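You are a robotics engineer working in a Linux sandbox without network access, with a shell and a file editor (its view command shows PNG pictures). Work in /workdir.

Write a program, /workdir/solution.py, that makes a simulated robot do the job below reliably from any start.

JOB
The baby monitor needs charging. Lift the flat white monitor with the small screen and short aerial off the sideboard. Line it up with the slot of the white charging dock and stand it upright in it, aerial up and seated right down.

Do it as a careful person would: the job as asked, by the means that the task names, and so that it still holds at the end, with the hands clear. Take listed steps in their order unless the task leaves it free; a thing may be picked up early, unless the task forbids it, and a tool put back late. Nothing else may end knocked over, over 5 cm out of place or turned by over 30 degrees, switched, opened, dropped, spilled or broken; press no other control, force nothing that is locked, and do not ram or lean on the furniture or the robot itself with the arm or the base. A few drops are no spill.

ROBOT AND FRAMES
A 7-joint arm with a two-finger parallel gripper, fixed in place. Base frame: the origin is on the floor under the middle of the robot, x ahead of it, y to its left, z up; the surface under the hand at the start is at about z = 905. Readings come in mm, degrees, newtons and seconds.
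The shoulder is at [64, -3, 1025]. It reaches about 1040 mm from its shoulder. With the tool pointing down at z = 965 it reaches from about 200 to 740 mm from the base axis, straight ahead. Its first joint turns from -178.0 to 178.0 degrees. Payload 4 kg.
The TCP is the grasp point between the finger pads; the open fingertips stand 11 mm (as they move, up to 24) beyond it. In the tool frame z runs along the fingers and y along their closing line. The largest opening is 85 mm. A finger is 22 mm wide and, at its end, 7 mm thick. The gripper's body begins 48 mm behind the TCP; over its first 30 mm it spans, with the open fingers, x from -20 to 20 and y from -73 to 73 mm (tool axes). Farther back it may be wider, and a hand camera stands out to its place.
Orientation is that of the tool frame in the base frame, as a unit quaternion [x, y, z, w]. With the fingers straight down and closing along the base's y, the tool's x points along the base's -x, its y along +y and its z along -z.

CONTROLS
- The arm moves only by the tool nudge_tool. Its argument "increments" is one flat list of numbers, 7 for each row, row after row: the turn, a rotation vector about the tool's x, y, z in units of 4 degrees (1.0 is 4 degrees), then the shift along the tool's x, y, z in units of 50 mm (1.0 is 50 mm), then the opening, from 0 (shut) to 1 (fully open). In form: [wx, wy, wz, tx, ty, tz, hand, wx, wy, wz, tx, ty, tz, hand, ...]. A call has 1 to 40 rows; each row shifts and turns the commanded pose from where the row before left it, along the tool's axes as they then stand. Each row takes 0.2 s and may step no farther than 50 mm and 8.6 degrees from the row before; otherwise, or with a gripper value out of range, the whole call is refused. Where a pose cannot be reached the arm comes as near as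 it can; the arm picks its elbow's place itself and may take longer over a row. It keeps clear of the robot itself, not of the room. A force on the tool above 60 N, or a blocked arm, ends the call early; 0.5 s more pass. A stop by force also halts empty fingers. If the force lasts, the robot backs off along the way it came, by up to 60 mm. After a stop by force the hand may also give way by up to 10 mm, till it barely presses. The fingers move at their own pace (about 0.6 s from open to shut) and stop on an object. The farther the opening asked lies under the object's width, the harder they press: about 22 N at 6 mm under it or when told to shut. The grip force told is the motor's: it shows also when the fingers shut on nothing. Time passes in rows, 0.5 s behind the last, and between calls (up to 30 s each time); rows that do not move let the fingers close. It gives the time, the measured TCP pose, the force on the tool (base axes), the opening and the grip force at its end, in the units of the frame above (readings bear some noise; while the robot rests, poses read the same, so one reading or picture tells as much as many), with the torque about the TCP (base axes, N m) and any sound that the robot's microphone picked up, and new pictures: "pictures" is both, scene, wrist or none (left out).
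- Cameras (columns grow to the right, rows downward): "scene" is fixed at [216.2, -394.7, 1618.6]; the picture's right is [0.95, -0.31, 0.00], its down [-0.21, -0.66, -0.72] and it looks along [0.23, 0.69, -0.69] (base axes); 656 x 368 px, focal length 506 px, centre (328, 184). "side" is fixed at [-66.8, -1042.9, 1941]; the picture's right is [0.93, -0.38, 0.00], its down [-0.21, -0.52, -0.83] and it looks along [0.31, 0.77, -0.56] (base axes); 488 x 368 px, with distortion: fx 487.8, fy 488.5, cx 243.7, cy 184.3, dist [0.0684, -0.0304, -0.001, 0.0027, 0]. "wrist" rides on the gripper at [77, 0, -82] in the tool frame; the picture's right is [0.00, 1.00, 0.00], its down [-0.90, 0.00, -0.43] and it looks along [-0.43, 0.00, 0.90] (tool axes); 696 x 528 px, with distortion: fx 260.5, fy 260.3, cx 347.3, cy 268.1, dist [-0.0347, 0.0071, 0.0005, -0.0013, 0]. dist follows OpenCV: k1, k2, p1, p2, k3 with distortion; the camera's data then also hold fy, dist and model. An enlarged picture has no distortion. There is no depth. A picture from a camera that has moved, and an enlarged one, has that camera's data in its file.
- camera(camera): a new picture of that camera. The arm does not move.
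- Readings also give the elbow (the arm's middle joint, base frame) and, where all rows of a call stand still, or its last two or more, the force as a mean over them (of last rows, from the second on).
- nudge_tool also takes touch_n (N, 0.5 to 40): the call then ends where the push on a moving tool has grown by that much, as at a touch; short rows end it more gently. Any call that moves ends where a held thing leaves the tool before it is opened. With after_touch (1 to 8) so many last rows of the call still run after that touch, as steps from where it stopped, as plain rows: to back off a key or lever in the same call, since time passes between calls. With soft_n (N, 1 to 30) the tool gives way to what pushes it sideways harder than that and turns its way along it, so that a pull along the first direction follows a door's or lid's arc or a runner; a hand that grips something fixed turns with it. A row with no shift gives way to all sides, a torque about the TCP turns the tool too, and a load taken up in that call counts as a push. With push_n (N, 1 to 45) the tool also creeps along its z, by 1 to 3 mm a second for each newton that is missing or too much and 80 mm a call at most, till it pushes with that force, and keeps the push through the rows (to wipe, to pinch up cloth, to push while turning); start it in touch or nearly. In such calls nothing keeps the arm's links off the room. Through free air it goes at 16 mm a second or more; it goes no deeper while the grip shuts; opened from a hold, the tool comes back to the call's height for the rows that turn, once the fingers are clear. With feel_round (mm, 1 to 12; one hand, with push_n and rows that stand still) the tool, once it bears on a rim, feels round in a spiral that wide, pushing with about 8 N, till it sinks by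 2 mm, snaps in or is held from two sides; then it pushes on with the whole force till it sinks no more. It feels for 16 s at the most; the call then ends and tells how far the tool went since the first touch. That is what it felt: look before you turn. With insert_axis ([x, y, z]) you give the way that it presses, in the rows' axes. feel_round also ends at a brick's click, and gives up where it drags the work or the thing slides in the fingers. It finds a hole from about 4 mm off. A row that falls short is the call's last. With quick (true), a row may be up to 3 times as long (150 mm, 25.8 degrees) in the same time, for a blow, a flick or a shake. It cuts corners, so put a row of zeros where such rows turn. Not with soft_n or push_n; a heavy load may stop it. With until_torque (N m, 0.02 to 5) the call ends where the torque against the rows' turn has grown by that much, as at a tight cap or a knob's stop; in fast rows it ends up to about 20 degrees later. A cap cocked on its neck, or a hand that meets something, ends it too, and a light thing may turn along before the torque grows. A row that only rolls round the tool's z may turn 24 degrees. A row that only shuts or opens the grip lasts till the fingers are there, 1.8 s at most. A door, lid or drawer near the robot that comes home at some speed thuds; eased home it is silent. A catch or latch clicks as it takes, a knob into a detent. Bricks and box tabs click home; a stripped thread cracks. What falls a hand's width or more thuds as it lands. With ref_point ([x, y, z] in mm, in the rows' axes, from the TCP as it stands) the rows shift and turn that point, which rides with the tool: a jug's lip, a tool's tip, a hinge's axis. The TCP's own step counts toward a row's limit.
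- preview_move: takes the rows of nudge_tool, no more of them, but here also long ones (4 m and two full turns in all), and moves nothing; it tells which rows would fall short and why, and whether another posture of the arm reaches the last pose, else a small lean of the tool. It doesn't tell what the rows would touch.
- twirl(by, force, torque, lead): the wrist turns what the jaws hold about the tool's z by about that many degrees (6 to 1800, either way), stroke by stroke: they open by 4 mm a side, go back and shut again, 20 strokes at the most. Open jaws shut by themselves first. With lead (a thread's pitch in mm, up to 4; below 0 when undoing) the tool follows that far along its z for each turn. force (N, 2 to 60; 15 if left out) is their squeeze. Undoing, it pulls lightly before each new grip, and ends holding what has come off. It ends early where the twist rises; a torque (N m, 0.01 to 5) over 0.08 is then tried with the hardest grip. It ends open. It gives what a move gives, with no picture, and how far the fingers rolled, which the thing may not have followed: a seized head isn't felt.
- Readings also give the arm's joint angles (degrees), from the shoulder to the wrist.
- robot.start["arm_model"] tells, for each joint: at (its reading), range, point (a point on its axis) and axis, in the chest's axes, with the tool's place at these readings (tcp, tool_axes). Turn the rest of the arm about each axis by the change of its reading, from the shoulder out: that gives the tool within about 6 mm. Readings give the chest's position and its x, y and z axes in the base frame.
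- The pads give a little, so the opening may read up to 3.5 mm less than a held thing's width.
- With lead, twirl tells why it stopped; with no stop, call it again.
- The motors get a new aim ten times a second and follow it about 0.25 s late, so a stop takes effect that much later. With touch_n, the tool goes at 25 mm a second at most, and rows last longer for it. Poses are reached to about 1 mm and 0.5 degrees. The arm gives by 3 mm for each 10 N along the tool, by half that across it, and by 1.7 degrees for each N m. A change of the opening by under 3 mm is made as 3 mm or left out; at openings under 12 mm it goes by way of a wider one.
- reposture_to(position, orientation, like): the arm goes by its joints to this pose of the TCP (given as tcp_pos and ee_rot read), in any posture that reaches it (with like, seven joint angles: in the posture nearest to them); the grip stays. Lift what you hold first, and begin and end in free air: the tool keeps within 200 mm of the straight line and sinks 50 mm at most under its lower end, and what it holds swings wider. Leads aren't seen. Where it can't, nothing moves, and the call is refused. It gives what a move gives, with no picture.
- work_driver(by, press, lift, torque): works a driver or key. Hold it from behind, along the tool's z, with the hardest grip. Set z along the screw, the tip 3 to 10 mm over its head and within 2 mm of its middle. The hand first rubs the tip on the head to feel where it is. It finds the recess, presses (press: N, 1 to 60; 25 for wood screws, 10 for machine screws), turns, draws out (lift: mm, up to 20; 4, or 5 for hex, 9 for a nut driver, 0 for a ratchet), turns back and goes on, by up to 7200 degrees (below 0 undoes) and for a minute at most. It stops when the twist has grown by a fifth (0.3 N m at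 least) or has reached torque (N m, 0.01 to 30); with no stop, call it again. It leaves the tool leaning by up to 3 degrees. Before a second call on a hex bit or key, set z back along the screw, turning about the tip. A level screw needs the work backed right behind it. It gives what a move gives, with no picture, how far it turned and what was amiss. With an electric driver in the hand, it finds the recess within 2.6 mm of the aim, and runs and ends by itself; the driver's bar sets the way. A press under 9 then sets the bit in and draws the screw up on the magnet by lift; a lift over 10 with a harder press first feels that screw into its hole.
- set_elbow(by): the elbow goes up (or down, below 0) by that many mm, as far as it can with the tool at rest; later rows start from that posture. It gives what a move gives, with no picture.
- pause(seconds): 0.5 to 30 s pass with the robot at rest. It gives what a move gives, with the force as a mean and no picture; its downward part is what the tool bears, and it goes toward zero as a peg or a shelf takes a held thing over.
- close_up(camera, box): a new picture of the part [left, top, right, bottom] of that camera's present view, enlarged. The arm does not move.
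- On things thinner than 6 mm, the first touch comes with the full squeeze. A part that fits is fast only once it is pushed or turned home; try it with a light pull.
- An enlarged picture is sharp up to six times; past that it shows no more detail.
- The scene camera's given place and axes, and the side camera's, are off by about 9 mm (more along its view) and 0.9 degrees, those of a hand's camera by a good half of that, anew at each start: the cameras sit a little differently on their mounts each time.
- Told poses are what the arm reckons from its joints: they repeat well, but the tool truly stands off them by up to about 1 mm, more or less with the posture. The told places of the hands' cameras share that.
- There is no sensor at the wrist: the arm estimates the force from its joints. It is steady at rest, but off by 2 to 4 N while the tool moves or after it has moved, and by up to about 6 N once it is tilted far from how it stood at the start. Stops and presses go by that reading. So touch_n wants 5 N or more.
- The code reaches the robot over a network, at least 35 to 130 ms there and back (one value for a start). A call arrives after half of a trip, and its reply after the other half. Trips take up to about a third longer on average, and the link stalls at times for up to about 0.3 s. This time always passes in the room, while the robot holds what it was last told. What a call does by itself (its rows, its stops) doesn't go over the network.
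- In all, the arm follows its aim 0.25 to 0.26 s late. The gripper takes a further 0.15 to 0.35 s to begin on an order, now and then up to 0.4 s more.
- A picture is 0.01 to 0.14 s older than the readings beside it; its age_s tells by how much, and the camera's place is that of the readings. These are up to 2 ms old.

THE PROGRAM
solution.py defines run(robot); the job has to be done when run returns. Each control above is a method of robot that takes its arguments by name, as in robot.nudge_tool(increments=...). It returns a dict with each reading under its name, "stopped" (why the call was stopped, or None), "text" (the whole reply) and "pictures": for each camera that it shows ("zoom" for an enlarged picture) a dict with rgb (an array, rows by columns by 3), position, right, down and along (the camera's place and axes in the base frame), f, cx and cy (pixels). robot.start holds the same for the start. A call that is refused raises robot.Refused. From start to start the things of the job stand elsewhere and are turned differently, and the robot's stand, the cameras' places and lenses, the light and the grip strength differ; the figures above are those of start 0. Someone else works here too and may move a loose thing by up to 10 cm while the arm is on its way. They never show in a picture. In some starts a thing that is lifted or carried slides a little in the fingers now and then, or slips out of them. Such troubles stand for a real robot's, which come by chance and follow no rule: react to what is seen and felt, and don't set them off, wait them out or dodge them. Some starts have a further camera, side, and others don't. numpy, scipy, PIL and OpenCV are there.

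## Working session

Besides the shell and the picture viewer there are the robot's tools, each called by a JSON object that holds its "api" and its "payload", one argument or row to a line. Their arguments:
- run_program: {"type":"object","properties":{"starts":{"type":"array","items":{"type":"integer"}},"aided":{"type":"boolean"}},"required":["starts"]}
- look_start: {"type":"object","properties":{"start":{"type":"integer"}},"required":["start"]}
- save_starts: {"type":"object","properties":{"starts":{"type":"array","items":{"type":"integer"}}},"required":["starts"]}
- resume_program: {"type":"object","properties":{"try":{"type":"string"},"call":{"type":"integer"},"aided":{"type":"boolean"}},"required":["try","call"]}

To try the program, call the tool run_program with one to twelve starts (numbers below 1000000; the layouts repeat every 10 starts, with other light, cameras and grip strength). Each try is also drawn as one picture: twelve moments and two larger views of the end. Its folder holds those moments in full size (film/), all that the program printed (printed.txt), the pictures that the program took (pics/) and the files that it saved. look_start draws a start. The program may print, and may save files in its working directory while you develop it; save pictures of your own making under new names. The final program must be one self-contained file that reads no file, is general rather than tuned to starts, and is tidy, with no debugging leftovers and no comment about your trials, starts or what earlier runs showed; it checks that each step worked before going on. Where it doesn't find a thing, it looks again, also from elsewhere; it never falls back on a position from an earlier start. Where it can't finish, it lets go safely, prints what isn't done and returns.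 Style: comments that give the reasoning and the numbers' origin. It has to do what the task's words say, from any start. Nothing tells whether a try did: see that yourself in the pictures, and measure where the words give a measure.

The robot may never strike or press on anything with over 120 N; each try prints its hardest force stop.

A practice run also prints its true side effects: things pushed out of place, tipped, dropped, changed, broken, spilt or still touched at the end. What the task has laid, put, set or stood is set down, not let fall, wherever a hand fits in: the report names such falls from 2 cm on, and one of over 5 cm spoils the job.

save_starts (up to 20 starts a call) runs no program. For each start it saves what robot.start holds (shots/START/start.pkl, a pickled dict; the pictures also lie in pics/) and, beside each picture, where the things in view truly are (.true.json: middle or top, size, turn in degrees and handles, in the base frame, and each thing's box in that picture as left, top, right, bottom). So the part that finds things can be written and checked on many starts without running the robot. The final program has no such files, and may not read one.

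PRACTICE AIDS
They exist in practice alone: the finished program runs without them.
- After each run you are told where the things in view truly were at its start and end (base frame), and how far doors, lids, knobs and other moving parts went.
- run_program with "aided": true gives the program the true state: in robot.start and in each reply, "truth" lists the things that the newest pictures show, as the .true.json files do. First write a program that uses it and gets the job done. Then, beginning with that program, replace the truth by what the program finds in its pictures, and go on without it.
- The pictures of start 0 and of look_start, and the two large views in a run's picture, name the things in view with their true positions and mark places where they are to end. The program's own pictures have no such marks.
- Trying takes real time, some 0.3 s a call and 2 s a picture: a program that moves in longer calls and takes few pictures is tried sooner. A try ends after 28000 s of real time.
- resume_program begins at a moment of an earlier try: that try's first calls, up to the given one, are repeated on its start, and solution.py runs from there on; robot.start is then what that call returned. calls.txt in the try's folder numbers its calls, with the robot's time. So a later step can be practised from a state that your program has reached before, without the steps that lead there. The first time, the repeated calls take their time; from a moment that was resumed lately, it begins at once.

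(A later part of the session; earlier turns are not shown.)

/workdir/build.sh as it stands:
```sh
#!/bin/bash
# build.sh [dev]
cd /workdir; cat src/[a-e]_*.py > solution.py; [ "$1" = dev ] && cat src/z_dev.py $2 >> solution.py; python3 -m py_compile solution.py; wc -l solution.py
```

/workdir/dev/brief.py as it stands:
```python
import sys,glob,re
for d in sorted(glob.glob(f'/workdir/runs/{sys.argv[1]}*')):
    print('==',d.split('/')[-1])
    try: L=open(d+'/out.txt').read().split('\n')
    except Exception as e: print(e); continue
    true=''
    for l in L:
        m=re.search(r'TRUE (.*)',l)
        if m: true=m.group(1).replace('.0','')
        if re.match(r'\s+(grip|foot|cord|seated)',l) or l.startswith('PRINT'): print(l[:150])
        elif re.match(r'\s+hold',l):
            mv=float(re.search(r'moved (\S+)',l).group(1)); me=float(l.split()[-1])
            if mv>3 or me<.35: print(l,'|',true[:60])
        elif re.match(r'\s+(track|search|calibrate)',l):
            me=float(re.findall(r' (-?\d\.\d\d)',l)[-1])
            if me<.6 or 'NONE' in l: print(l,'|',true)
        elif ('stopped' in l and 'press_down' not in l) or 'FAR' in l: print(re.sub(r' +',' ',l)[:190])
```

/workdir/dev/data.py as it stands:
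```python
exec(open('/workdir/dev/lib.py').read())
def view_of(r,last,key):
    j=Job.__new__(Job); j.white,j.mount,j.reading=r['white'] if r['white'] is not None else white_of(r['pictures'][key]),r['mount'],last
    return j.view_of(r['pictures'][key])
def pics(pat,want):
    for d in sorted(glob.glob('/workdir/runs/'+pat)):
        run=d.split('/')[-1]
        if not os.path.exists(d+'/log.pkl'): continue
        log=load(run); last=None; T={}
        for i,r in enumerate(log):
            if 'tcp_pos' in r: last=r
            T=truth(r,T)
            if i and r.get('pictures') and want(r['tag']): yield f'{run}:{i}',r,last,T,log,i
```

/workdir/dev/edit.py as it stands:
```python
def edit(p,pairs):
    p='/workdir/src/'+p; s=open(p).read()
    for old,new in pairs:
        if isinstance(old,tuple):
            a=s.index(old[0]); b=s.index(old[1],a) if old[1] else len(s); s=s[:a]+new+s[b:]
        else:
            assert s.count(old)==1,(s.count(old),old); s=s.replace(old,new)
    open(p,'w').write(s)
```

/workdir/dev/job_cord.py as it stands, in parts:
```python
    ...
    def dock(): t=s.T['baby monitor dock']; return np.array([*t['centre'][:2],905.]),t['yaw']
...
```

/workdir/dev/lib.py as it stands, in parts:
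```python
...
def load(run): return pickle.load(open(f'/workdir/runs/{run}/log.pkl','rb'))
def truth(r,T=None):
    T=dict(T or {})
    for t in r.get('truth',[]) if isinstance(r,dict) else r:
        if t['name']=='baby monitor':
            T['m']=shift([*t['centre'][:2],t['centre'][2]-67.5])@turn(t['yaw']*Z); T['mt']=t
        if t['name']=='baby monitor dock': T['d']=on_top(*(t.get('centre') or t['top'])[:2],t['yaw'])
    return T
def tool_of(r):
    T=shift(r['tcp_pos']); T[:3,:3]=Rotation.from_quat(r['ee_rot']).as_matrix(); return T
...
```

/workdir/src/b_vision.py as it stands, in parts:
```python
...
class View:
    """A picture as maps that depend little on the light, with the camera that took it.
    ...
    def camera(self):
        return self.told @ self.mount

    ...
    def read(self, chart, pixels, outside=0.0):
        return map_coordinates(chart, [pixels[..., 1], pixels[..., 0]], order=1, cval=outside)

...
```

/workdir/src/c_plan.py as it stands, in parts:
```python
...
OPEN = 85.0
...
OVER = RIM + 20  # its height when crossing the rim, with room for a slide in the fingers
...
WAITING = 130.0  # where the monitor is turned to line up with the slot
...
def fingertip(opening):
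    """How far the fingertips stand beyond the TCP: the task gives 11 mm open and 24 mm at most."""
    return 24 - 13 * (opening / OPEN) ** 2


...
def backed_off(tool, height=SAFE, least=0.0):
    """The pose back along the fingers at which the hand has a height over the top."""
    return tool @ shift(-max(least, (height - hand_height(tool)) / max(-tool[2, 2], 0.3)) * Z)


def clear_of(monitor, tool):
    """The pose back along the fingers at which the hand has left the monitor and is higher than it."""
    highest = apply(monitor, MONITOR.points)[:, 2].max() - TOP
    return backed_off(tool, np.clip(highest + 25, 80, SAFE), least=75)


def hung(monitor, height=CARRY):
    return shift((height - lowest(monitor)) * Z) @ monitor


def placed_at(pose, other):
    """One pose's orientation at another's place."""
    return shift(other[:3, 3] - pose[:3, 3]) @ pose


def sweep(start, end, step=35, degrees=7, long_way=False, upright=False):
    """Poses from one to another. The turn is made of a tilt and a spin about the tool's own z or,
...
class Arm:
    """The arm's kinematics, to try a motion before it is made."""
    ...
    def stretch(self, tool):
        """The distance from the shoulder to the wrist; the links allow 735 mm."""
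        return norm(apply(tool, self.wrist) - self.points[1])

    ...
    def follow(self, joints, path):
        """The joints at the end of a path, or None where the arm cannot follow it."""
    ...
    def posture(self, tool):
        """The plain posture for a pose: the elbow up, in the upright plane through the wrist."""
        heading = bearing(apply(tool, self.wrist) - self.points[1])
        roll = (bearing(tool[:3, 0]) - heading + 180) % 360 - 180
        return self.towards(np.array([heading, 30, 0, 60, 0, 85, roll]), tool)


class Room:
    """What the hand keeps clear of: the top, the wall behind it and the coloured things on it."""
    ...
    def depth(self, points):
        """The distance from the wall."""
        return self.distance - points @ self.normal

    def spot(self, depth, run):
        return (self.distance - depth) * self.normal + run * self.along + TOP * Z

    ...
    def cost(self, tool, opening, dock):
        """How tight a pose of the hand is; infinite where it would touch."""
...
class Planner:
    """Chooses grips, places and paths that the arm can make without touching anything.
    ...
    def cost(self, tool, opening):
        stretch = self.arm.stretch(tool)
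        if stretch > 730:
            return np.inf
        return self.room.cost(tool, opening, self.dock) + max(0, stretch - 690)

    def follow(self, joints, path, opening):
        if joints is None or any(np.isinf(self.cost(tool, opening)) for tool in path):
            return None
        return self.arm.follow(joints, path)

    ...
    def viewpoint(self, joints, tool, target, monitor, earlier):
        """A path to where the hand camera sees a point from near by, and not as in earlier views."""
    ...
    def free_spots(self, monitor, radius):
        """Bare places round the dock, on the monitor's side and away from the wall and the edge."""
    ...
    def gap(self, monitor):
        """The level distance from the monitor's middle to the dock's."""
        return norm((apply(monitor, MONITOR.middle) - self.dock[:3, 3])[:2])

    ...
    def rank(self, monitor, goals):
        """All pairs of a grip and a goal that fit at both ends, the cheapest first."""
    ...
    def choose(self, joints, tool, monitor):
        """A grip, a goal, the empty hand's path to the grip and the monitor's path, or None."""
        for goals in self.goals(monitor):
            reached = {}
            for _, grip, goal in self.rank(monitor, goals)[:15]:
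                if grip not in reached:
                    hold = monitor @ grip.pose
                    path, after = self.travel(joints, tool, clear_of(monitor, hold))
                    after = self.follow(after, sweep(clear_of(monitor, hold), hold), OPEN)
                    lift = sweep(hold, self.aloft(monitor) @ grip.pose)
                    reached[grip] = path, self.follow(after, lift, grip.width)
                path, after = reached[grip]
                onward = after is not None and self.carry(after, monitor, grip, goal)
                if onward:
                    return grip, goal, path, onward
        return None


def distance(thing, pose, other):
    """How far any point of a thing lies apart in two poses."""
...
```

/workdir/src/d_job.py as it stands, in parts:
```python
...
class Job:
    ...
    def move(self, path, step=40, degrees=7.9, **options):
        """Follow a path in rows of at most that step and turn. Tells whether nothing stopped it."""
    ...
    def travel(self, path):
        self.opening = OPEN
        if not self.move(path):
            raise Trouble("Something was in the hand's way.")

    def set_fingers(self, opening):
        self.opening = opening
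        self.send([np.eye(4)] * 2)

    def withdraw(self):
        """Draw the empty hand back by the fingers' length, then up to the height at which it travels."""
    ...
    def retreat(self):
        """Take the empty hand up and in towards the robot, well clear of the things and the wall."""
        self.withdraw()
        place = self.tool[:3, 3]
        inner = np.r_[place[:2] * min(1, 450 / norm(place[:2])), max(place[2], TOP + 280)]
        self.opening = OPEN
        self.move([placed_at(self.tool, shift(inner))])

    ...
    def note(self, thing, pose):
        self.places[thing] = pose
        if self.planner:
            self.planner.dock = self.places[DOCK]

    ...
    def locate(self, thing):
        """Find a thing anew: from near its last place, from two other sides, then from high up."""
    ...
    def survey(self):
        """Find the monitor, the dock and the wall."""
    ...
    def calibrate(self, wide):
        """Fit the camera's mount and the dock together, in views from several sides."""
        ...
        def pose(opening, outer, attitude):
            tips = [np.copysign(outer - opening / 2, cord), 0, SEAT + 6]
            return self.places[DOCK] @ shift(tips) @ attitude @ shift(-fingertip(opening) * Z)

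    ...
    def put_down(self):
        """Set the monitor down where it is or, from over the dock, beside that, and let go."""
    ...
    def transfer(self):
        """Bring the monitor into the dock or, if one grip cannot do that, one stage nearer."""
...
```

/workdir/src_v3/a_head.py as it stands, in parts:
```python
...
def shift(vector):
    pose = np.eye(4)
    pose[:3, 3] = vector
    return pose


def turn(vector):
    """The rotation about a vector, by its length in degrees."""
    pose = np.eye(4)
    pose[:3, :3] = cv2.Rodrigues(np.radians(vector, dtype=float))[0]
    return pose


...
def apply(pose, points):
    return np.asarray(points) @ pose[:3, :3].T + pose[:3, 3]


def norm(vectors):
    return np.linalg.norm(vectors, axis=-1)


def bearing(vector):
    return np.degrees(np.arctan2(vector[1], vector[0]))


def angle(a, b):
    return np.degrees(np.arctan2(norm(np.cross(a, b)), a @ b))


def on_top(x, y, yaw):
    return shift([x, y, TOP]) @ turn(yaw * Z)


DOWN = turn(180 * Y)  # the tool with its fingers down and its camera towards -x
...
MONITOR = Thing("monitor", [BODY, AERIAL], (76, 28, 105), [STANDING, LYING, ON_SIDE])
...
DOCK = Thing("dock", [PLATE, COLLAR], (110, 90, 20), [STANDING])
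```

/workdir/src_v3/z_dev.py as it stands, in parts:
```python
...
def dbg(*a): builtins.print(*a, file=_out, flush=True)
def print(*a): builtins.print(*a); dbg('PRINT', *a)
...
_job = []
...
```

```bash
cd /workdir && cat dev/t_plan.py; python3 - <<'EOF'
exec(open('/workdir/dev/data.py').read())
for k in range(60,70):
    log=load(f'020_start{k}')
    i=next(i for i,r in enumerate(log) if r['tag'].startswith('survey/overviews') and r.get('pictures'))
    fin=next(r for r in log if r['tag']=='travel' or 'squeeze' in r['tag'])
    T={}
    for r in log[:12]: T=truth(r,T)
    v=view_of(dict(log[i],mount=fin['mount'],white=fin['white']),log[i-1],'wrist')
    room=Room(v,T['d'],T['m'])
    print(k,'wall',round(bearing(room.normal)),round(room.distance),'dock depth/run',round(room.depth(T['d'][:3,3])),round(T['d'][:3,3]@room.along),'mon',round(room.depth(T['m'][:3,3])),round(T['m'][:3,3]@room.along),'r',round(norm(T['d'][:2,3])),round(norm(T['m'][:2,3])),'clutter run',(room.clutter@room.along).min() if len(room.clutter) else None)
EOF
```

```text
exec(open('/workdir/dev/data.py').read())
kind=sys.argv[1]; N=int(sys.argv[2]); rng=np.random.default_rng(int(sys.argv[3]))
runs=['013_start0','013_start1','012_start2']+[f'013_start{k}' for k in range(3,10)]
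if len(sys.argv)>4: runs=[runs[int(k)] for k in sys.argv[4]]
for run in runs:
    log=load(run); k=max(i for i,r in enumerate(log) if r['tag']=='survey/overviews'); c=[i for i,r in enumerate(log) if r['tag']=='travel' or r['tag'].startswith('clear')][0]
    r=log[c]; wide=View(log[k]['pictures']['wrist'],r['white'],r['mount']); D,M=r['places']['dock'],r['places']['monitor']
    room=Room(wide,D,M); arm=Arm(log[0]); rs=log[k-1]; res=[]
    for n in range(N):
        P=Planner(arm,room,D)
        while True:
            spot=P.free_spots(M,WAITING)[0]; u=rng.random()
            p=M[:3,3]*u+spot*(1-u)+np.r_[rng.normal(0,55,2),0]
            rest={'s':STANDING,'l':[LYING,shift([0,-52.5,14])@turn(-90*X)][n%2],'o':[ON_SIDE,shift([52.5,0,38])@turn(-90*Y)][n%2]}[kind]
            m=on_top(p[0],p[1],rng.uniform(0,360))@rest
            if 110<P.gap(m) and 60<room.depth(p)<410: break
        if kind=='s' and n==0: m=M
        m0=m; chain=[]; t0=time.time()
        for st in range(5):
            ch=P.choose(np.array(rs['joint angles']),tool_of(rs),m)
            if ch is None: chain.append('FAIL'); break
            g,goal=ch[:2]; m=goal
            chain.append(f"{g.width}/{angle(g.pose[:3,2],-Z):.0f}"+('D' if P.gap(m)<20 else 'S' if m[2,2]>.9 else 'L'))
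            if P.gap(m)<20: break
        else: chain.append('LOOP')
        mid=apply(m0,MONITOR.middle)
        res.append('>'.join(chain)+(f"[r{norm(mid[:2]):.0f} gap{P.gap(m0):.0f} top{(bearing(m0[:3,2] if kind!='s' else m0[:3,0])-bearing(mid)+180)%360-180:.0f}]" if chain[-1] in('FAIL','LOOP') else '')+(f'({time.time()-t0:.0f}s)' if time.time()-t0>15 else ''))
    print(run[-1],' '.join(res),flush=True)
60 wall 45 692 dock depth/run 198 262 mon 273 396 r 559 576 clutter run 802.4295644981705
61 wall 45 691 dock depth/run 195 310 mon 315 558 r 585 672 clutter run 849.9778578408311
62 wall 45 688 dock depth/run 162 329 mon 318 382 r 621 532 clutter run 808.8357195295827
63 wall 46 689 dock depth/run 75 299 mon 320 374 r 683 525 clutter run 829.2466711894612
64 wall 46 690 dock depth/run 96 535 mon 348 431 r 800 550 clutter run 874.9719075040291
65 wall 45 689 dock depth/run 195 262 mon 316 391 r 559 540 clutter run 812.4295644981705
66 wall 45 689 dock depth/run 168 313 mon 401 671 r 608 730 clutter run 813.2960141624458
67 wall 46 675 dock depth/run 156 363 mon 298 444 r 634 583 clutter run 873.4796010387386
68 wall 46 687 dock depth/run 195 273 mon 328 628 r 562 724 clutter run 822.5358908032777
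69 wall 90 689 dock depth/run 168 313 mon 368 472 r 607 571 clutter run 812.8660245347667
```

```bash
cd /workdir && cat > dev/t_layout.py <<'EOF'
exec(open('/workdir/dev/data.py').read())
from multiprocessing import Pool
cv2.setNumThreads(1)
S=[]
for run in ('020_start60','020_start66','020_start69'):
    log=load(run); k=min(i for i,r in enumerate(log) if r['tag']=='survey/overviews' and r.get('pictures')); r=next(r for r in log if r['tag']=='travel' or 'squeeze' in r['tag'])
    T={}
    for q in log[:12]: T=truth(q,T)
    room=Room(View(log[k]['pictures']['wrist'],r['white'],r['mount']),T['d'],T['m']); S.append((Arm(log[0]),room,log[k-1]))
def one(n):
    rng=np.random.default_rng(n); arm,room,rs=S[n%3]
    while True:
        d=room.spot(rng.uniform(70,230),rng.uniform(220,620)); p=room.spot(rng.uniform(250,410),rng.uniform(280,720))
        if norm(d[:2])<830 and norm(p[:2])<780 and norm(d-p)>135: break
    D=on_top(*d[:2],rng.uniform(0,360)); m=on_top(*p[:2],rng.uniform(0,360)); P=Planner(arm,room,D); chain=[]
    j,tool=np.array(rs['joint angles']),tool_of(rs)
    path=P.viewpoint(j,tool,apply(D,DOCK.middle),m,[])
    if path is None: chain.append('NOVIEW')
    for st in range(4):
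        ch=P.choose(j,tool,m)
        if ch is None: chain.append('FAIL'); break
        g,m=ch[:2]; chain.append(f"{g.width}/{angle(g.pose[:3,2],-Z):.0f}")
        if P.gap(m)<20: break
    else: chain.append('LOOP')
    return chain,f"n{n} dock depth {room.depth(d):.0f} r {norm(d[:2]):.0f} yaw-wall {(bearing(D[:3,0])-bearing(room.along))%180:.0f} mon r {norm(p[:2]):.0f}"
with Pool(2) as p: R=p.map(one,range(int(sys.argv[1])),1)
import collections
print(collections.Counter(len(c) for c,_ in R), collections.Counter(c[-1] for c,_ in R))
for c,t in R:
    if set(c)&{'FAIL','LOOP','NOVIEW'}: print(c,t)
EOF
time python3 dev/t_layout.py 240
```

```text
Counter({1: 233, 2: 4, 5: 3}) Counter({'28/0': 65, '28/15': 62, '76/35': 44, '76/50': 28, '28/30': 25, '76/20': 6, '28/60': 6, 'LOOP': 3, '28/45': 1})
['28/0', '76/35', '76/35', '76/35', 'LOOP'] n44 dock depth 96 r 817 yaw-wall 64 mon r 595
['76/35', '76/35', '76/35', '76/35', 'LOOP'] n188 dock depth 85 r 789 yaw-wall 80 mon r 628
['28/0', '28/0', '28/0', '28/0', 'LOOP'] n231 dock depth 158 r 780 yaw-wall 64 mon r 621
real	0m33.586s
user	1m4.913s
sys	0m0.148s
```

```bash
cd /workdir && cat > /tmp/dbg.py <<'EOF'
src=open('/workdir/dev/t_layout.py').read()
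exec(src[:src.index('def one')])
for n in (44,188,231):
    rng=np.random.default_rng(n); arm,room,rs=S[n%3]
    while True:
        d=room.spot(rng.uniform(70,230),rng.uniform(220,620)); p=room.spot(rng.uniform(250,410),rng.uniform(280,720))
        if norm(d[:2])<830 and norm(p[:2])<780 and norm(d-p)>135: break
    D=on_top(*d[:2],rng.uniform(0,360)); m=on_top(*p[:2],rng.uniform(0,360)); P=Planner(arm,room,D)
    j,tool=np.array(rs['joint angles']),tool_of(rs)
    m=P.choose(j,tool,m)[1]
    print('==',n,'dock',d[:2],'mon',m[:2,3],'stages',[(s[:2].round(),round(norm(s[:2]))) for s in P.free_spots(m,WAITING)])
    goals=next(P.goals(m))
    for c,g,goal in P.rank(m,goals)[:6]:
        hold=m@g.pose
        path,a1=P.travel(j,tool,clear_of(m,hold)); a2=P.follow(a1,sweep(clear_of(m,hold),hold),OPEN)
        end=goal@g.pose
        st=[hung(placed_at(goal,shift(s)))@g.pose for s in P.free_spots(m,WAITING)]
        print(round(c),g.width,round(angle(g.pose[:3,2],-Z)),'travel',a1 is not None,'down',None if a2 is None else a2.round(),'stretch end/over/stages',round(arm.stretch(end)),round(arm.stretch(hung(goal,OVER)@g.pose)),[round(arm.stretch(s)) for s in st],'cost',[P.cost(s,g.width) for s in st],P.cost(hung(goal,OVER)@g.pose,g.width),'posture',None if arm.posture(end) is None else arm.posture(end).round())
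EOF
python3 /tmp/dbg.py 2>&1 | sed 's/np.float64//g' | cut -c1-260
```

```text
== 44 dock [558.51 596.88] mon [481.01 462.65] stages [(array([494., 484.]), 691), (array([536., 469.]), 712), (array([581., 469.]), 747)]
70 28 60 travel True down [73. 38. -1. 97. 78. 59. 53.] stretch end/over/stages 517 527 [406, 431, 468] cost [0, 0, 0] 0 posture [  19.   47.  -41.   91.  -20.   -7. -128.]
157 28 60 travel True down [  82.   39.   13.   97.   72.   51. -125.] stretch end/over/stages 517 527 [406, 431, 468] cost [0, 0, 0] 0 posture [ 19.  47. -41.  91. -20.  -7.  52.]
== 188 dock [503.35 607.06] mon [530.26 454.42] stages [(array([526., 479.]), 711), (array([481., 479.]), 679), (array([568., 494.]), 753)]
70 28 60 travel True down [69. 39.  2. 95. 80. 53. 55.] stretch end/over/stages 524 534 [481, 443, 525] cost [0, 0, 0] 0 posture [ 12.  51. -49.  89. -43.   7. -90.]
157 28 60 travel True down [  78.   40.   16.   96.   73.   46. -123.] stretch end/over/stages 524 534 [481, 443, 524] cost [0, 0, 0] 0 posture [ 12.  51. -49.  89. -43.   7.  90.]
== 231 dock [779.25 -26.33] mon [633.59  26.68] stages [(array([657.,  18.]), 657), (array([649., -26.]), 650), (array([680.,  57.]), 682)]
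70 28 60 travel True down [ 24.  28.  -4. 119. 100.  50.  39.] stretch end/over/stages 477 488 [362, 366, 378] cost [0, 0, 0] 0 posture [ -48.   50.  -57.   99.  -36.   -7. -101.]
157 28 60 travel True down [  19.   29.  -11.  119.  100.   53. -141.] stretch end/over/stages 477 488 [362, 366, 378] cost [0, 0, 0] 0 posture [-48.  50. -57.  99. -36.  -7.  79.]
```

```bash
cd /workdir && cat > /tmp/ed.py <<'EOF'
exec(open('dev/edit.py').read())
edit('c_plan.py', [
('''                    return grip, goal, path, onward
        return None
''','''                    return grip, goal, path, onward
            for grip in reached:  # a new place should not be chosen for a grip that is a dead end
                grip.cost += 70
        return None
'''),
])
EOF
python3 /tmp/ed.py; time python3 dev/t_layout.py 900; (python3 dev/t_plan.py l 14 5 01234 > /tmp/a.txt & python3 dev/t_plan.py l 14 6 56789 > /tmp/b.txt; wait); cat /tmp/a.txt /tmp/b.txt | tr ' ' '\n' | awk 'length>1{n=gsub(">",">"); c[n]++; if(/FAIL|LOOP/)print} END{for(k in c)print k+1" grips:",c[k]}'
```

```text
Counter({1: 872, 2: 27, 3: 1}) Counter({'28/0': 230, '76/35': 200, '28/15': 190, '76/50': 121, '28/30': 91, '28/60': 35, '76/20': 20, '28/45': 13})
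1 grips: 86
2 grips: 53
3 grips: 1
real	1m37.925s
user	3m13.413s
sys	0m0.152s
```

```bash
cd /workdir && cat dev/x_moved.py | head -30; cat > dev/x_layout.py <<'EOF'


# ---- practice prelude: rearrange the two things, then start afresh
_plain = _run
def _run(robot):
    rng = np.random.default_rng(int(abs(robot.start['tcp_pos'][0] * 1000 + robot.start['tcp_pos'][1] * 77)))
    job = Job(robot)
    try:
        job.calibrate(job.survey())
        P = job.planner; room = P.room; D, M = job.places[DOCK], job.places[MONITOR]
        for _ in range(400):  # the dock: gripped across its collar
            flip = rng.integers(2); lean = rng.choice([0, 20, -20])
            g = shift([0, 0, 11 + fingertip(50) + abs(lean) / 4]) @ turn(lean * Y) @ turn(180 * flip * Z) @ DOWN
            G = shift(np.r_[rng.uniform(-60, 60, 2), 0]) @ D @ turn(rng.uniform(-120, 120) * Z)
            if not 80 < room.depth(G[:3, 3]) < max(200, room.depth(D[:3, 3])) or norm((G - M)[:2, 3]) < 140: continue
            if abs(G[:3, 3] @ room.along - 300) > max(70, abs(D[:3, 3] @ room.along - 300)): continue
            path, after = P.travel(job.joints, job.tool, backed_off(D @ g))
            way = [shift(3 * Z) @ p @ g for p in sweep(D, G, 10, 4)]
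            far = on_top(0, 0, 0)
            if after is None or any(np.isinf(room.cost(t, 70, far)) for t in way + [backed_off(G @ g)]): continue
            if job.arm.follow(after, sweep(backed_off(D @ g), D @ g) + way + sweep(G @ g, backed_off(G @ g))) is None: continue
            job.travel(path); job.opening = 70; job.move([D @ g @ shift(-40 * Z)], step=20); job.move([D @ g], step=6, touch_n=10)
            job.set_fingers(0); job.move(way, step=10, degrees=4); job.move([G @ g], step=3, touch_n=8); job.set_fingers(70); job.withdraw()
            job.note(DOCK, G); break
        for _ in range(60):  # the monitor
            p = room.spot(rng.uniform(250, 390), rng.uniform(300, 680))
            if norm(p[:2]) > 760 or norm(p - P.dock[:3, 3]) < 150 or norm(p - M[:3, 3]) > 170: continue
            goal = on_top(*p[:2], rng.uniform(0, 360))
            if min(P.gap(q) for q in sweep(M, goal)) < 125: continue
            P.goals = lambda m: iter([[(0, goal)]])
            if P.choose(job.joints, job.tool, M):
                job.locate(MONITOR); job.transfer(); break
    except (Trouble, Stuck) as e:
        dbg('PRELUDE', e)
        if job.grip: job.put_down()
    job.retreat()
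    job.reading = robot.reposture_to(position=robot.start['tcp_pos'], orientation=robot.start['ee_rot'], like=robot.start['joint angles'])
    robot.start = dict(robot.start, **{k: v for k, v in job.reading.items() if k != 'pictures'})
    robot.start['pictures'] = robot.camera(camera='scene')['pictures']
    builtins.print('AFRESH', _T); dbg('PRINT AFRESH', _T); _job.clear()
    _plain(robot)
EOF
./build.sh dev dev/x_layout.py
```

```text
_transfer = Job.transfer; _done = []
def _tr(self):
    rng = np.random.default_rng(int(self.robot.start['pictures']['wrist']['rgb'].sum()) + len(_done))
    if len(_done) < 2:
        th = (MONITOR, DOCK)[len(_done)]; _done.append(1)
        for _ in range(100):
            d = rng.uniform(20, 100) * turn(rng.uniform(0, 360) * Z)[:3, 0]; p = self.places[th]
            new = shift(p[:3, 3] + d) @ turn(rng.uniform(-30, 30) * Z) @ shift(-p[:3, 3]) @ p
            other = self.places[DOCK if th is MONITOR else MONITOR]
            if norm((new - other)[:2, 3]) > 125 and 110 < self.planner.room.depth(new[:3, 3]) < 380 and norm(new[:2, 3]) < 780: break
        print('SCENARIO stale', th.name, d)
        self.places[th] = new; self.planner.dock = self.places[DOCK]
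    return _transfer(self)
Job.transfer = _tr
1404 solution.py
```

{"api": "run_program", "payload": {
  "starts": [200,201,202,203,205,206],
  "aided": true
}}

```text
start 200: the program ran to its end; ended at 158 s after 106 calls; force stops 0; side effects: monitor dock was pushed out of place; picture: runs/026_start200/film.png
truly, at the start (base frame, mm): baby monitor middle [576.0, 15.0, 972.0], turned -51.0 degrees; baby monitor dock top [535.0, 162.0, 917.0], turned -73.0 degrees; baby monitor dock middle [535.0, 162.0, 920.0], turned -73.0 degrees; monitor dock cord middle [684.0, 175.0, 934.0]; monitor dock plug middle [742.0, 219.0, 1045.0], turned -45.0 degrees; monitor dock socket switch middle [780.0, 195.0, 1065.0], turned to 20.0 degrees (shut 0.0, open 20.0)
truly, at the end (base frame, mm): baby monitor middle [548.0, 196.0, 984.0], turned 13.0 degrees; baby monitor dock top [546.0, 198.0, 917.0], turned 12.0 degrees; baby monitor dock middle [546.0, 198.0, 920.0], turned 12.0 degrees; monitor dock cord middle [655.0, 240.0, 934.0]; monitor dock plug middle [742.0, 219.0, 1045.0], turned -45.0 degrees; monitor dock socket switch middle [780.0, 195.0, 1065.0], turned to 20.0 degrees (shut 0.0, open 20.0)
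truly, parts that move: monitor dock socket switch turns from 0 (shut) to 20 (open) degrees: 20 at the start, 20 to 20 on the way, 20 at the end; sideboard drawer slides from 0 (shut) to 260 (open) mm: 0 at the start, 0 to 0 on the way, 0 at the end
AFRESH {'m': 'TRUE m [618.0, -106.0, 972.0] yaw -85.0 tilt 0 foot 0.0', 'd': 'd [546.0, 198.0, 920.0] 12.0'}
The monitor stands in its dock, seated right down.

start 201: the program ran to its end; ended at 237 s after 162 calls; force stops 0; side effects: monitor dock was pushed out of place; picture: runs/026_start201/film.png
truly, at the start (base frame, mm): baby monitor middle [659.0, -134.0, 972.0], turned -61.0 degrees; baby monitor dock top [571.0, 127.0, 917.0], turned 38.0 degrees; baby monitor dock middle [571.0, 127.0, 920.0], turned 38.0 degrees; monitor dock cord middle [662.0, 183.0, 948.0]
truly, at the end (base frame, mm): baby monitor middle [586.0, 186.0, 984.0], turned 45.0 degrees; baby monitor dock top [586.0, 185.0, 917.0], turned 45.0 degrees; baby monitor dock middle [586.0, 185.0, 920.0], turned 45.0 degrees; monitor dock cord middle [667.0, 217.0, 949.0]; monitor dock plug middle [778.0, 184.0, 1045.0], turned -45.0 degrees; monitor dock socket switch middle [815.0, 159.0, 1065.0], turned to 20.0 degrees (shut 0.0, open 20.0)
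truly, parts that move: monitor dock socket switch turns from 0 (shut) to 20 (open) degrees: 20 at the start, 20 to 20 on the way, 20 at the end; sideboard drawer slides from 0 (shut) to 260 (open) mm: 0 at the start, 0 to 0 on the way, 0 at the end
AFRESH {'m': 'TRUE m [657.0, -132.0, 972.0] yaw -62.0 tilt 0 foot 0.0', 'd': 'd [586.0, 185.0, 920.0] 45.0'}
The monitor has slid too far in the fingers.
The monitor has slid in the fingers; allowing for it.
The monitor slipped out of the fingers.
The monitor has slid too far in the fingers.
The monitor stands in its dock, seated right down.

start 202: the program ran to its end; ended at 178 s after 113 calls; force stops 0; side effects: monitor dock was pushed out of place; picture: runs/026_start202/film.png
truly, at the start (base frame, mm): baby monitor middle [532.0, -10.0, 972.0], turned 12.0 degrees; baby monitor dock top [605.0, 138.0, 917.0], turned 56.0 degrees; baby monitor dock middle [605.0, 138.0, 920.0], turned 56.0 degrees; monitor dock cord middle [662.0, 213.0, 932.0]; monitor dock plug middle [742.0, 219.0, 1045.0], turned -45.0 degrees
truly, at the end (base frame, mm): baby monitor middle [647.0, 176.0, 984.0], turned 12.0 degrees; baby monitor dock top [646.0, 176.0, 917.0], turned 12.0 degrees; baby monitor dock middle [646.0, 176.0, 920.0], turned 12.0 degrees; monitor dock plug middle [742.0, 219.0, 1045.0], turned -45.0 degrees; monitor dock socket switch middle [780.0, 195.0, 1065.0], turned to 20.0 degrees (shut 0.0, open 20.0); monitor dock cord middle [727.0, 221.0, 933.0]
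truly, parts that move: monitor dock socket switch turns from 0 (shut) to 20 (open) degrees: 20 at the start, 20 to 20 on the way, 20 at the end; sideboard drawer slides from 0 (shut) to 260 (open) mm: 0 at the start, 0 to 0 on the way, 0 at the end
The monitor has slid in the fingers; allowing for it.
AFRESH {'m': 'TRUE m [565.0, -30.0, 972.0] yaw -60.0 tilt 0 foot 0.0', 'd': 'd [646.0, 176.0, 920.0] 12.0'}
The monitor stands in its dock, seated right down.

start 203: the program ran to its end; ended at 190 s after 128 calls; force stops 0; side effects: none; picture: runs/026_start203/film.png
truly, at the start (base frame, mm): baby monitor middle [525.0, 4.0, 972.0], turned -168.0 degrees; baby monitor dock top [642.0, 232.0, 917.0], turned 39.0 degrees; baby monitor dock middle [642.0, 232.0, 920.0], turned 39.0 degrees; monitor dock plug middle [742.0, 219.0, 1045.0], turned -45.0 degrees; monitor dock cord middle [673.0, 285.0, 954.0]; monitor dock socket switch middle [780.0, 195.0, 1065.0], turned to 20.0 degrees (shut 0.0, open 20.0)
truly, at the end (base frame, mm): baby monitor middle [606.0, 258.0, 984.0], turned 30.0 degrees; baby monitor dock top [606.0, 258.0, 917.0], turned 31.0 degrees; baby monitor dock middle [606.0, 258.0, 920.0], turned 31.0 degrees; monitor dock plug middle [742.0, 219.0, 1045.0], turned -45.0 degrees; monitor dock cord middle [663.0, 291.0, 955.0]; monitor dock socket switch middle [780.0, 195.0, 1065.0], turned to 20.0 degrees (shut 0.0, open 20.0)
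truly, parts that move: monitor dock socket switch turns from 0 (shut) to 20 (open) degrees: 20 at the start, 20 to 20 on the way, 20 at the end
AFRESH {'m': 'TRUE m [526.0, 4.0, 972.0] yaw -168.0 tilt 0 foot 0.0', 'd': 'd [606.0, 258.0, 920.0] 31.0'}
The monitor has slid too far in the fingers.
The monitor has slid too far in the fingers.
The monitor stands in its dock, seated right down.

start 205: the program ran to its end; ended at 138 s after 97 calls; force stops 0; side effects: monitor dock was pushed out of place; picture: runs/026_start205/film.png
truly, at the start (base frame, mm): baby monitor middle [540.0, -15.0, 972.0], turned -81.0 degrees; baby monitor dock top [535.0, 162.0, 917.0], turned 40.0 degrees; baby monitor dock middle [535.0, 162.0, 920.0], turned 40.0 degrees
truly, at the end (base frame, mm): baby monitor middle [592.0, 196.0, 984.0], turned 96.0 degrees; baby monitor dock top [593.0, 195.0, 917.0], turned 95.0 degrees; baby monitor dock middle [593.0, 195.0, 920.0], turned 95.0 degrees; monitor dock cord middle [631.0, 231.0, 950.0]; monitor dock plug middle [742.0, 219.0, 1045.0], turned -45.0 degrees; monitor dock socket switch middle [780.0, 195.0, 1065.0], turned to 20.0 degrees (shut 0.0, open 20.0)
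truly, parts that move: monitor dock socket switch turns from 0 (shut) to 20 (open) degrees: 20 at the start, 20 to 20 on the way, 20 at the end; sideboard drawer slides from 0 (shut) to 260 (open) mm: 0 at the start, 0 to 0 on the way, 0 at the end
The monitor has slid in the fingers; allowing for it.
AFRESH {'m': 'TRUE m [641.0, -69.0, 972.0] yaw -156.0 tilt 0 foot 0.0', 'd': 'd [593.0, 195.0, 920.0] 95.0'}
The monitor stands in its dock, seated right down.

start 206: the program ran to its end; ended at 237 s after 142 calls; force stops 0; side effects: monitor dock was pushed out of place; picture: runs/026_start206/film.png
truly, at the start (base frame, mm): baby monitor middle [680.0, -265.0, 972.0], turned 127.0 degrees; baby monitor dock top [589.0, 152.0, 917.0], turned 98.0 degrees; monitor dock cord middle [628.0, 202.0, 950.0]; baby monitor dock middle [589.0, 152.0, 920.0], turned 98.0 degrees; monitor dock plug middle [742.0, 219.0, 1045.0], turned -45.0 degrees; monitor dock socket switch middle [780.0, 195.0, 1065.0], turned to 20.0 degrees (shut 0.0, open 20.0)
truly, at the end (base frame, mm): baby monitor middle [604.0, 207.0, 984.0], turned 70.0 degrees; baby monitor dock top [603.0, 208.0, 917.0], turned 70.0 degrees; baby monitor dock middle [603.0, 208.0, 920.0], turned 70.0 degrees; monitor dock cord middle [645.0, 253.0, 943.0]; monitor dock plug middle [742.0, 219.0, 1045.0], turned -45.0 degrees; monitor dock socket switch middle [780.0, 195.0, 1065.0], turned to 20.0 degrees (shut 0.0, open 20.0)
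truly, parts that move: monitor dock socket switch turns from 0 (shut) to 20 (open) degrees: 20 at the start, 20 to 20 on the way, 20 at the end; sideboard drawer slides from 0 (shut) to 260 (open) mm: 0 at the start, 0 to 0 on the way, 0 at the end; radio volume knob turns from 0 (shut) to 270 (open) degrees: 0 at the start, 0 to 0 on the way, 0 at the end; radio tuning knob turns from 0 (shut) to 270 (open) degrees: 0 at the start, 0 to 0 on the way, 0 at the end
The monitor has slid in the fingers; allowing for it.
AFRESH {'m': 'TRUE m [734.0, -168.0, 972.0] yaw 159.0 tilt 0 foot 0.0', 'd': 'd [603.0, 208.0, 920.0] 70.0'}
The monitor has slid too far in the fingers.
The monitor has slid too far in the fingers.
The monitor stands in its dock, seated right down.
```

{"api": "run_program", "payload": {
  "starts": [204,207,208,209,218,219],
  "aided": true
}}

```text
start 204: the program ran to its end; ended at 127 s after 77 calls; force stops 0; side effects: none; picture: runs/027_start204/film.png
truly, at the start (base frame, mm): baby monitor middle [547.0, -58.0, 972.0], turned 34.0 degrees; baby monitor dock top [798.0, 49.0, 917.0], turned 120.0 degrees
truly, at the end (base frame, mm): baby monitor middle [798.0, 49.0, 984.0], turned 120.0 degrees; baby monitor dock top [798.0, 49.0, 917.0], turned 120.0 degrees; monitor dock plug middle [778.0, 184.0, 1045.0], turned -45.0 degrees; monitor dock socket switch middle [815.0, 159.0, 1065.0], turned to 20.0 degrees (shut 0.0, open 20.0); monitor dock cord middle [759.0, 128.0, 932.0]; baby monitor dock middle [798.0, 49.0, 920.0], turned 120.0 degrees
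truly, parts that move: monitor dock socket switch turns from 0 (shut) to 20 (open) degrees: 20 at the start, 20 to 20 on the way, 20 at the end; sideboard drawer slides from 0 (shut) to 260 (open) mm: 0 at the start, 0 to 0 on the way, 0 at the end
AFRESH {'m': 'TRUE m [488.0, -6.0, 972.0] yaw 92.0 tilt 0 foot 0.0', 'd': 'd [798.0, 49.0, 920.0] 120.0'}
The monitor stands in its dock, seated right down.

start 207: the program ran to its end; ended at 160 s after 109 calls; force stops 0; side effects: none; picture: runs/027_start207/film.png
truly, at the start (base frame, mm): baby monitor middle [581.0, -42.0, 972.0], turned -6.0 degrees; baby monitor dock top [623.0, 116.0, 917.0], turned 73.0 degrees
truly, at the end (base frame, mm): baby monitor middle [591.0, 119.0, 984.0], turned 45.0 degrees; baby monitor dock top [590.0, 120.0, 917.0], turned 45.0 degrees; baby monitor dock middle [590.0, 120.0, 920.0], turned 45.0 degrees; monitor dock cord middle [669.0, 182.0, 943.0]; monitor dock plug middle [778.0, 184.0, 1045.0], turned -45.0 degrees; monitor dock socket switch middle [815.0, 159.0, 1065.0], turned to 20.0 degrees (shut 0.0, open 20.0)
truly, parts that move: monitor dock socket switch turns from 0 (shut) to 20 (open) degrees: 20 at the start, 20 to 20 on the way, 20 at the end; sideboard drawer slides from 0 (shut) to 260 (open) mm: 0 at the start, 0 to 0 on the way, 0 at the end
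AFRESH {'m': 'TRUE m [548.0, -96.0, 972.0] yaw 58.0 tilt 0 foot 0.0', 'd': 'd [590.0, 120.0, 920.0] 45.0'}
The monitor stands in its dock, seated right down.

start 208: the program ran to its end; ended at 193 s after 102 calls; force stops 0; side effects: monitor dock was pushed out of place; picture: runs/027_start208/film.png
truly, at the start (base frame, mm): baby monitor middle [701.0, -180.0, 972.0], turned -153.0 degrees; baby monitor dock top [538.0, 163.0, 917.0], turned 173.0 degrees; baby monitor dock middle [538.0, 163.0, 920.0], turned 173.0 degrees; monitor dock cord middle [633.0, 160.0, 960.0]; monitor dock plug middle [742.0, 219.0, 1045.0], turned -45.0 degrees
truly, at the end (base frame, mm): baby monitor middle [594.0, 221.0, 984.0], turned -25.0 degrees; baby monitor dock top [592.0, 220.0, 917.0], turned 156.0 degrees; baby monitor dock middle [592.0, 220.0, 920.0], turned 156.0 degrees; monitor dock cord middle [662.0, 162.0, 957.0]; monitor dock plug middle [742.0, 219.0, 1045.0], turned -45.0 degrees; monitor dock socket switch middle [780.0, 195.0, 1065.0], turned to 20.0 degrees (shut 0.0, open 20.0)
truly, parts that move: monitor dock socket switch turns from 0 (shut) to 20 (open) degrees: 20 at the start, 20 to 20 on the way, 20 at the end; radio volume knob turns from 0 (shut) to 270 (open) degrees: 0 at the start, 0 to 0 on the way, 0 at the end; radio tuning knob turns from 0 (shut) to 270 (open) degrees: 0 at the start, 0 to 0 on the way, 0 at the end; sideboard drawer slides from 0 (shut) to 260 (open) mm: 0 at the start, 0 to 0 on the way, 0 at the end
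The monitor has slid in the fingers; allowing for it.
AFRESH {'m': 'TRUE m [716.0, -168.0, 972.0] yaw -111.0 tilt 0 foot 0.0', 'd': 'd [592.0, 220.0, 920.0] 156.0'}
The monitor stands in its dock, seated right down.

start 209: the program ran to its end; ended at 307 s after 193 calls; force stops 0; side effects: monitor dock was pushed out of place; picture: runs/027_start209/film.png
truly, at the start (base frame, mm): baby monitor middle [470.0, 324.0, 972.0], turned -42.0 degrees; baby monitor dock top [309.0, 523.0, 917.0], turned 145.0 degrees; baby monitor dock middle [309.0, 523.0, 920.0], turned 145.0 degrees; monitor dock cord middle [309.0, 585.0, 950.0]; monitor dock plug middle [370.0, 679.0, 1045.0], turned 0.0 degrees; monitor dock socket switch middle [414.0, 689.0, 1065.0], turned to 20.0 degrees (shut 0.0, open 20.0)
truly, at the end (base frame, mm): baby monitor middle [309.0, 559.0, 984.0], turned 180.0 degrees; baby monitor dock top [304.0, 560.0, 917.0], turned 180.0 degrees; monitor dock cord middle [305.0, 596.0, 950.0]; baby monitor dock middle [304.0, 560.0, 920.0], turned 180.0 degrees; monitor dock plug middle [370.0, 679.0, 1045.0], turned 0.0 degrees; monitor dock socket switch middle [414.0, 689.0, 1065.0], turned to 20.0 degrees (shut 0.0, open 20.0)
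truly, parts that move: monitor dock socket switch turns from 0 (shut) to 20 (open) degrees: 20 at the start, 20 to 20 on the way, 20 at the end; sideboard drawer slides from 0 (shut) to 260 (open) mm: 0 at the start, 0 to 0 on the way, 0 at the end
The monitor has slid in the fingers; allowing for it.
AFRESH {'m': 'TRUE m [338.0, 355.0, 972.0] yaw 73.0 tilt 0 foot 0.0', 'd': 'd [306.0, 556.0, 920.0] -175.0'}
The cord lies across the slot; moving it aside.
The monitor has slid too far in the fingers.
The cord lies across the slot; moving it aside.
The monitor has slid too far in the fingers.
The monitor did not go right down; lifting it to try again.
The monitor stands in its dock, seated right down.

start 218: the program ran to its end; ended at 219 s after 128 calls; force stops 0; side effects: monitor dock was pushed out of place; picture: runs/027_start218/film.png
truly, at the start (base frame, mm): baby monitor middle [701.0, -180.0, 972.0], turned -153.0 degrees; baby monitor dock top [538.0, 163.0, 917.0], turned 173.0 degrees; baby monitor dock middle [538.0, 163.0, 920.0], turned 173.0 degrees; monitor dock cord middle [633.0, 160.0, 960.0]
truly, at the end (base frame, mm): baby monitor middle [590.0, 104.0, 984.0], turned -172.0 degrees; baby monitor dock top [589.0, 104.0, 917.0], turned -171.0 degrees; baby monitor dock middle [589.0, 104.0, 920.0], turned -171.0 degrees; monitor dock cord middle [662.0, 140.0, 953.0]; monitor dock plug middle [742.0, 219.0, 1045.0], turned -45.0 degrees; monitor dock socket switch middle [780.0, 195.0, 1065.0], turned to 20.0 degrees (shut 0.0, open 20.0)
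truly, parts that move: monitor dock socket switch turns from 0 (shut) to 20 (open) degrees: 20 at the start, 20 to 20 on the way, 20 at the end; sideboard drawer slides from 0 (shut) to 260 (open) mm: 0 at the start, 0 to 0 on the way, 0 at the end; radio volume knob turns from 0 (shut) to 270 (open) degrees: 0 at the start, 0 to 0 on the way, 0 at the end; radio tuning knob turns from 0 (shut) to 270 (open) degrees: 0 at the start, 0 to 0 on the way, 0 at the end
AFRESH {'m': 'TRUE m [683.0, -69.0, 972.0] yaw -15.0 tilt 0 foot 0.0', 'd': 'd [589.0, 104.0, 920.0] -171.0'}
The monitor stands in its dock, seated right down.

start 219: the program ran to its end; ended at 177 s after 100 calls; force stops 0; side effects: monitor dock was pushed out of place; picture: runs/027_start219/film.png
truly, at the start (base frame, mm): baby monitor middle [470.0, 324.0, 972.0], turned -42.0 degrees; baby monitor dock top [309.0, 523.0, 917.0], turned 145.0 degrees; baby monitor dock middle [309.0, 523.0, 920.0], turned 145.0 degrees; monitor dock cord middle [309.0, 585.0, 950.0]; monitor dock plug middle [370.0, 679.0, 1045.0], turned 0.0 degrees; monitor dock socket switch middle [414.0, 689.0, 1065.0], turned to 20.0 degrees (shut 0.0, open 20.0)
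truly, at the end (base frame, mm): baby monitor middle [283.0, 533.0, 984.0], turned -85.0 degrees; baby monitor dock top [281.0, 537.0, 917.0], turned 95.0 degrees; baby monitor dock middle [281.0, 537.0, 920.0], turned 95.0 degrees; monitor dock cord middle [308.0, 607.0, 946.0]; monitor dock plug middle [370.0, 679.0, 1045.0], turned 0.0 degrees; monitor dock socket switch middle [414.0, 689.0, 1065.0], turned to 20.0 degrees (shut 0.0, open 20.0)
truly, parts that move: monitor dock socket switch turns from 0 (shut) to 20 (open) degrees: 20 at the start, 20 to 20 on the way, 20 at the end; sideboard drawer slides from 0 (shut) to 260 (open) mm: 0 at the start, 0 to 0 on the way, 0 at the end; radio volume knob turns from 0 (shut) to 270 (open) degrees: 0 at the start, 0 to 0 on the way, 0 at the end; radio tuning knob turns from 0 (shut) to 270 (open) degrees: 0 at the start, 0 to 0 on the way, 0 at the end
AFRESH {'m': 'TRUE m [589.0, 434.0, 972.0] yaw -83.0 tilt 0 foot 0.0', 'd': 'd [286.0, 534.0, 920.0] 99.0'}
The cord lies across the slot; moving it aside.
The monitor stands in its dock, seated right down.
```

```bash
cd /workdir && ./build.sh && diff solution.py solution_023.py; python3 dev/brief.py 027_start209 | cut -c1-170; python3 dev/brief.py 027_start219 | cut -c1-170
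```

```text
1305 solution.py
816,817d815
<             for grip in reached:  # a new place should not be chosen for a grip that is a dead end
<                 grip.cost += 70
== 027_start209
      grip 28 [-3.  0. 77.] [ 0.  0. -1.] [-1.  0. -0.]
      hold [-2.7  0.3 83.3] [ 0.  0. -1.] foot 29.2 moved 6.3 merit 0.72 | m [436, 331, 1002] yaw -105 tilt 2 foot 28 d [306, 556, 920]
PRINT The monitor has slid in the fingers; allowing for it.
      foot 0.2
PRINT AFRESH {'m': 'TRUE m [338.0, 355.0, 972.0] yaw 73.0 tilt 0 foot 0.0', 'd': 'd [306.0, 556.0, 920.0] -175.0'}
      cord 27.0
PRINT The cord lies across the slot; moving it aside.
      cord 36.0
      grip 28 [-3.  0. 77.] [-0.  0. -1.] [ 1. -0. -0.]
      hold [ -3.4   0.3 111.3] [-0.  0. -1.] foot 0.7 moved 99 merit 0.85 | m [339, 355, 973] yaw 73 tilt 0 foot 0 d [304, 558, 920] -17
PRINT The monitor has slid too far in the fingers.
      seated False [-28.1 204.1   0. ] yaw -109.0 tilt 0.0
      cord 35.0
PRINT The cord lies across the slot; moving it aside.
      cord 38.0
      grip 28 [-3.  0. 77.] [ 0.  0. -1.] [-1.  0. -0.]
      hold [  7.9  -0.6 111.7] [-0.  0. -1.] foot 0.3 moved 99 merit 0.86 | m [338, 409, 973] yaw 153 tilt 0 foot 0 d [304, 560, 920] -1
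PRINT The monitor has slid too far in the fingers.
      seated False [-33.1 151.5   0. ] yaw -27.2 tilt 0.0
      cord 37.0
      grip 28 [-3.  0. 77.] [-0.  0. -1.] [ 1. -0. -0.]
      foot 34.1
      foot 28.5
PRINT The monitor did not go right down; lifting it to try again.
      foot 11.9
      seated True [-3.3  1.1 12. ] yaw -0.2 tilt 0.0
PRINT The monitor stands in its dock, seated right down.
== 027_start219
      grip 76 [ 0.  0. 75.] [-0.   0.6 -0.8] [0.  0.8 0.6]
      foot -0.8
PRINT AFRESH {'m': 'TRUE m [589.0, 434.0, 972.0] yaw -83.0 tilt 0 foot 0.0', 'd': 'd [286.0, 534.0, 920.0] 99.0'}
      cord 33.0
PRINT The cord lies across the slot; moving it aside.
      cord 37.0
      grip 76 [ 0.  0. 75.] [ 0.   0.6 -0.8] [-0.  -0.8 -0.6]
      hold [ 0.3 -0.9 77.1] [ 0.   0.6 -0.8] foot 31.9 moved 3.5 merit 0.62 | m [590, 434, 1005] yaw -83 tilt 0 foot 33 d [283, 536, 920] 
      foot 27.0
      foot 11.0
      seated True [-4.3 -1.3 12. ] yaw 179.5 tilt 0.0
PRINT The monitor stands in its dock, seated right down.
```

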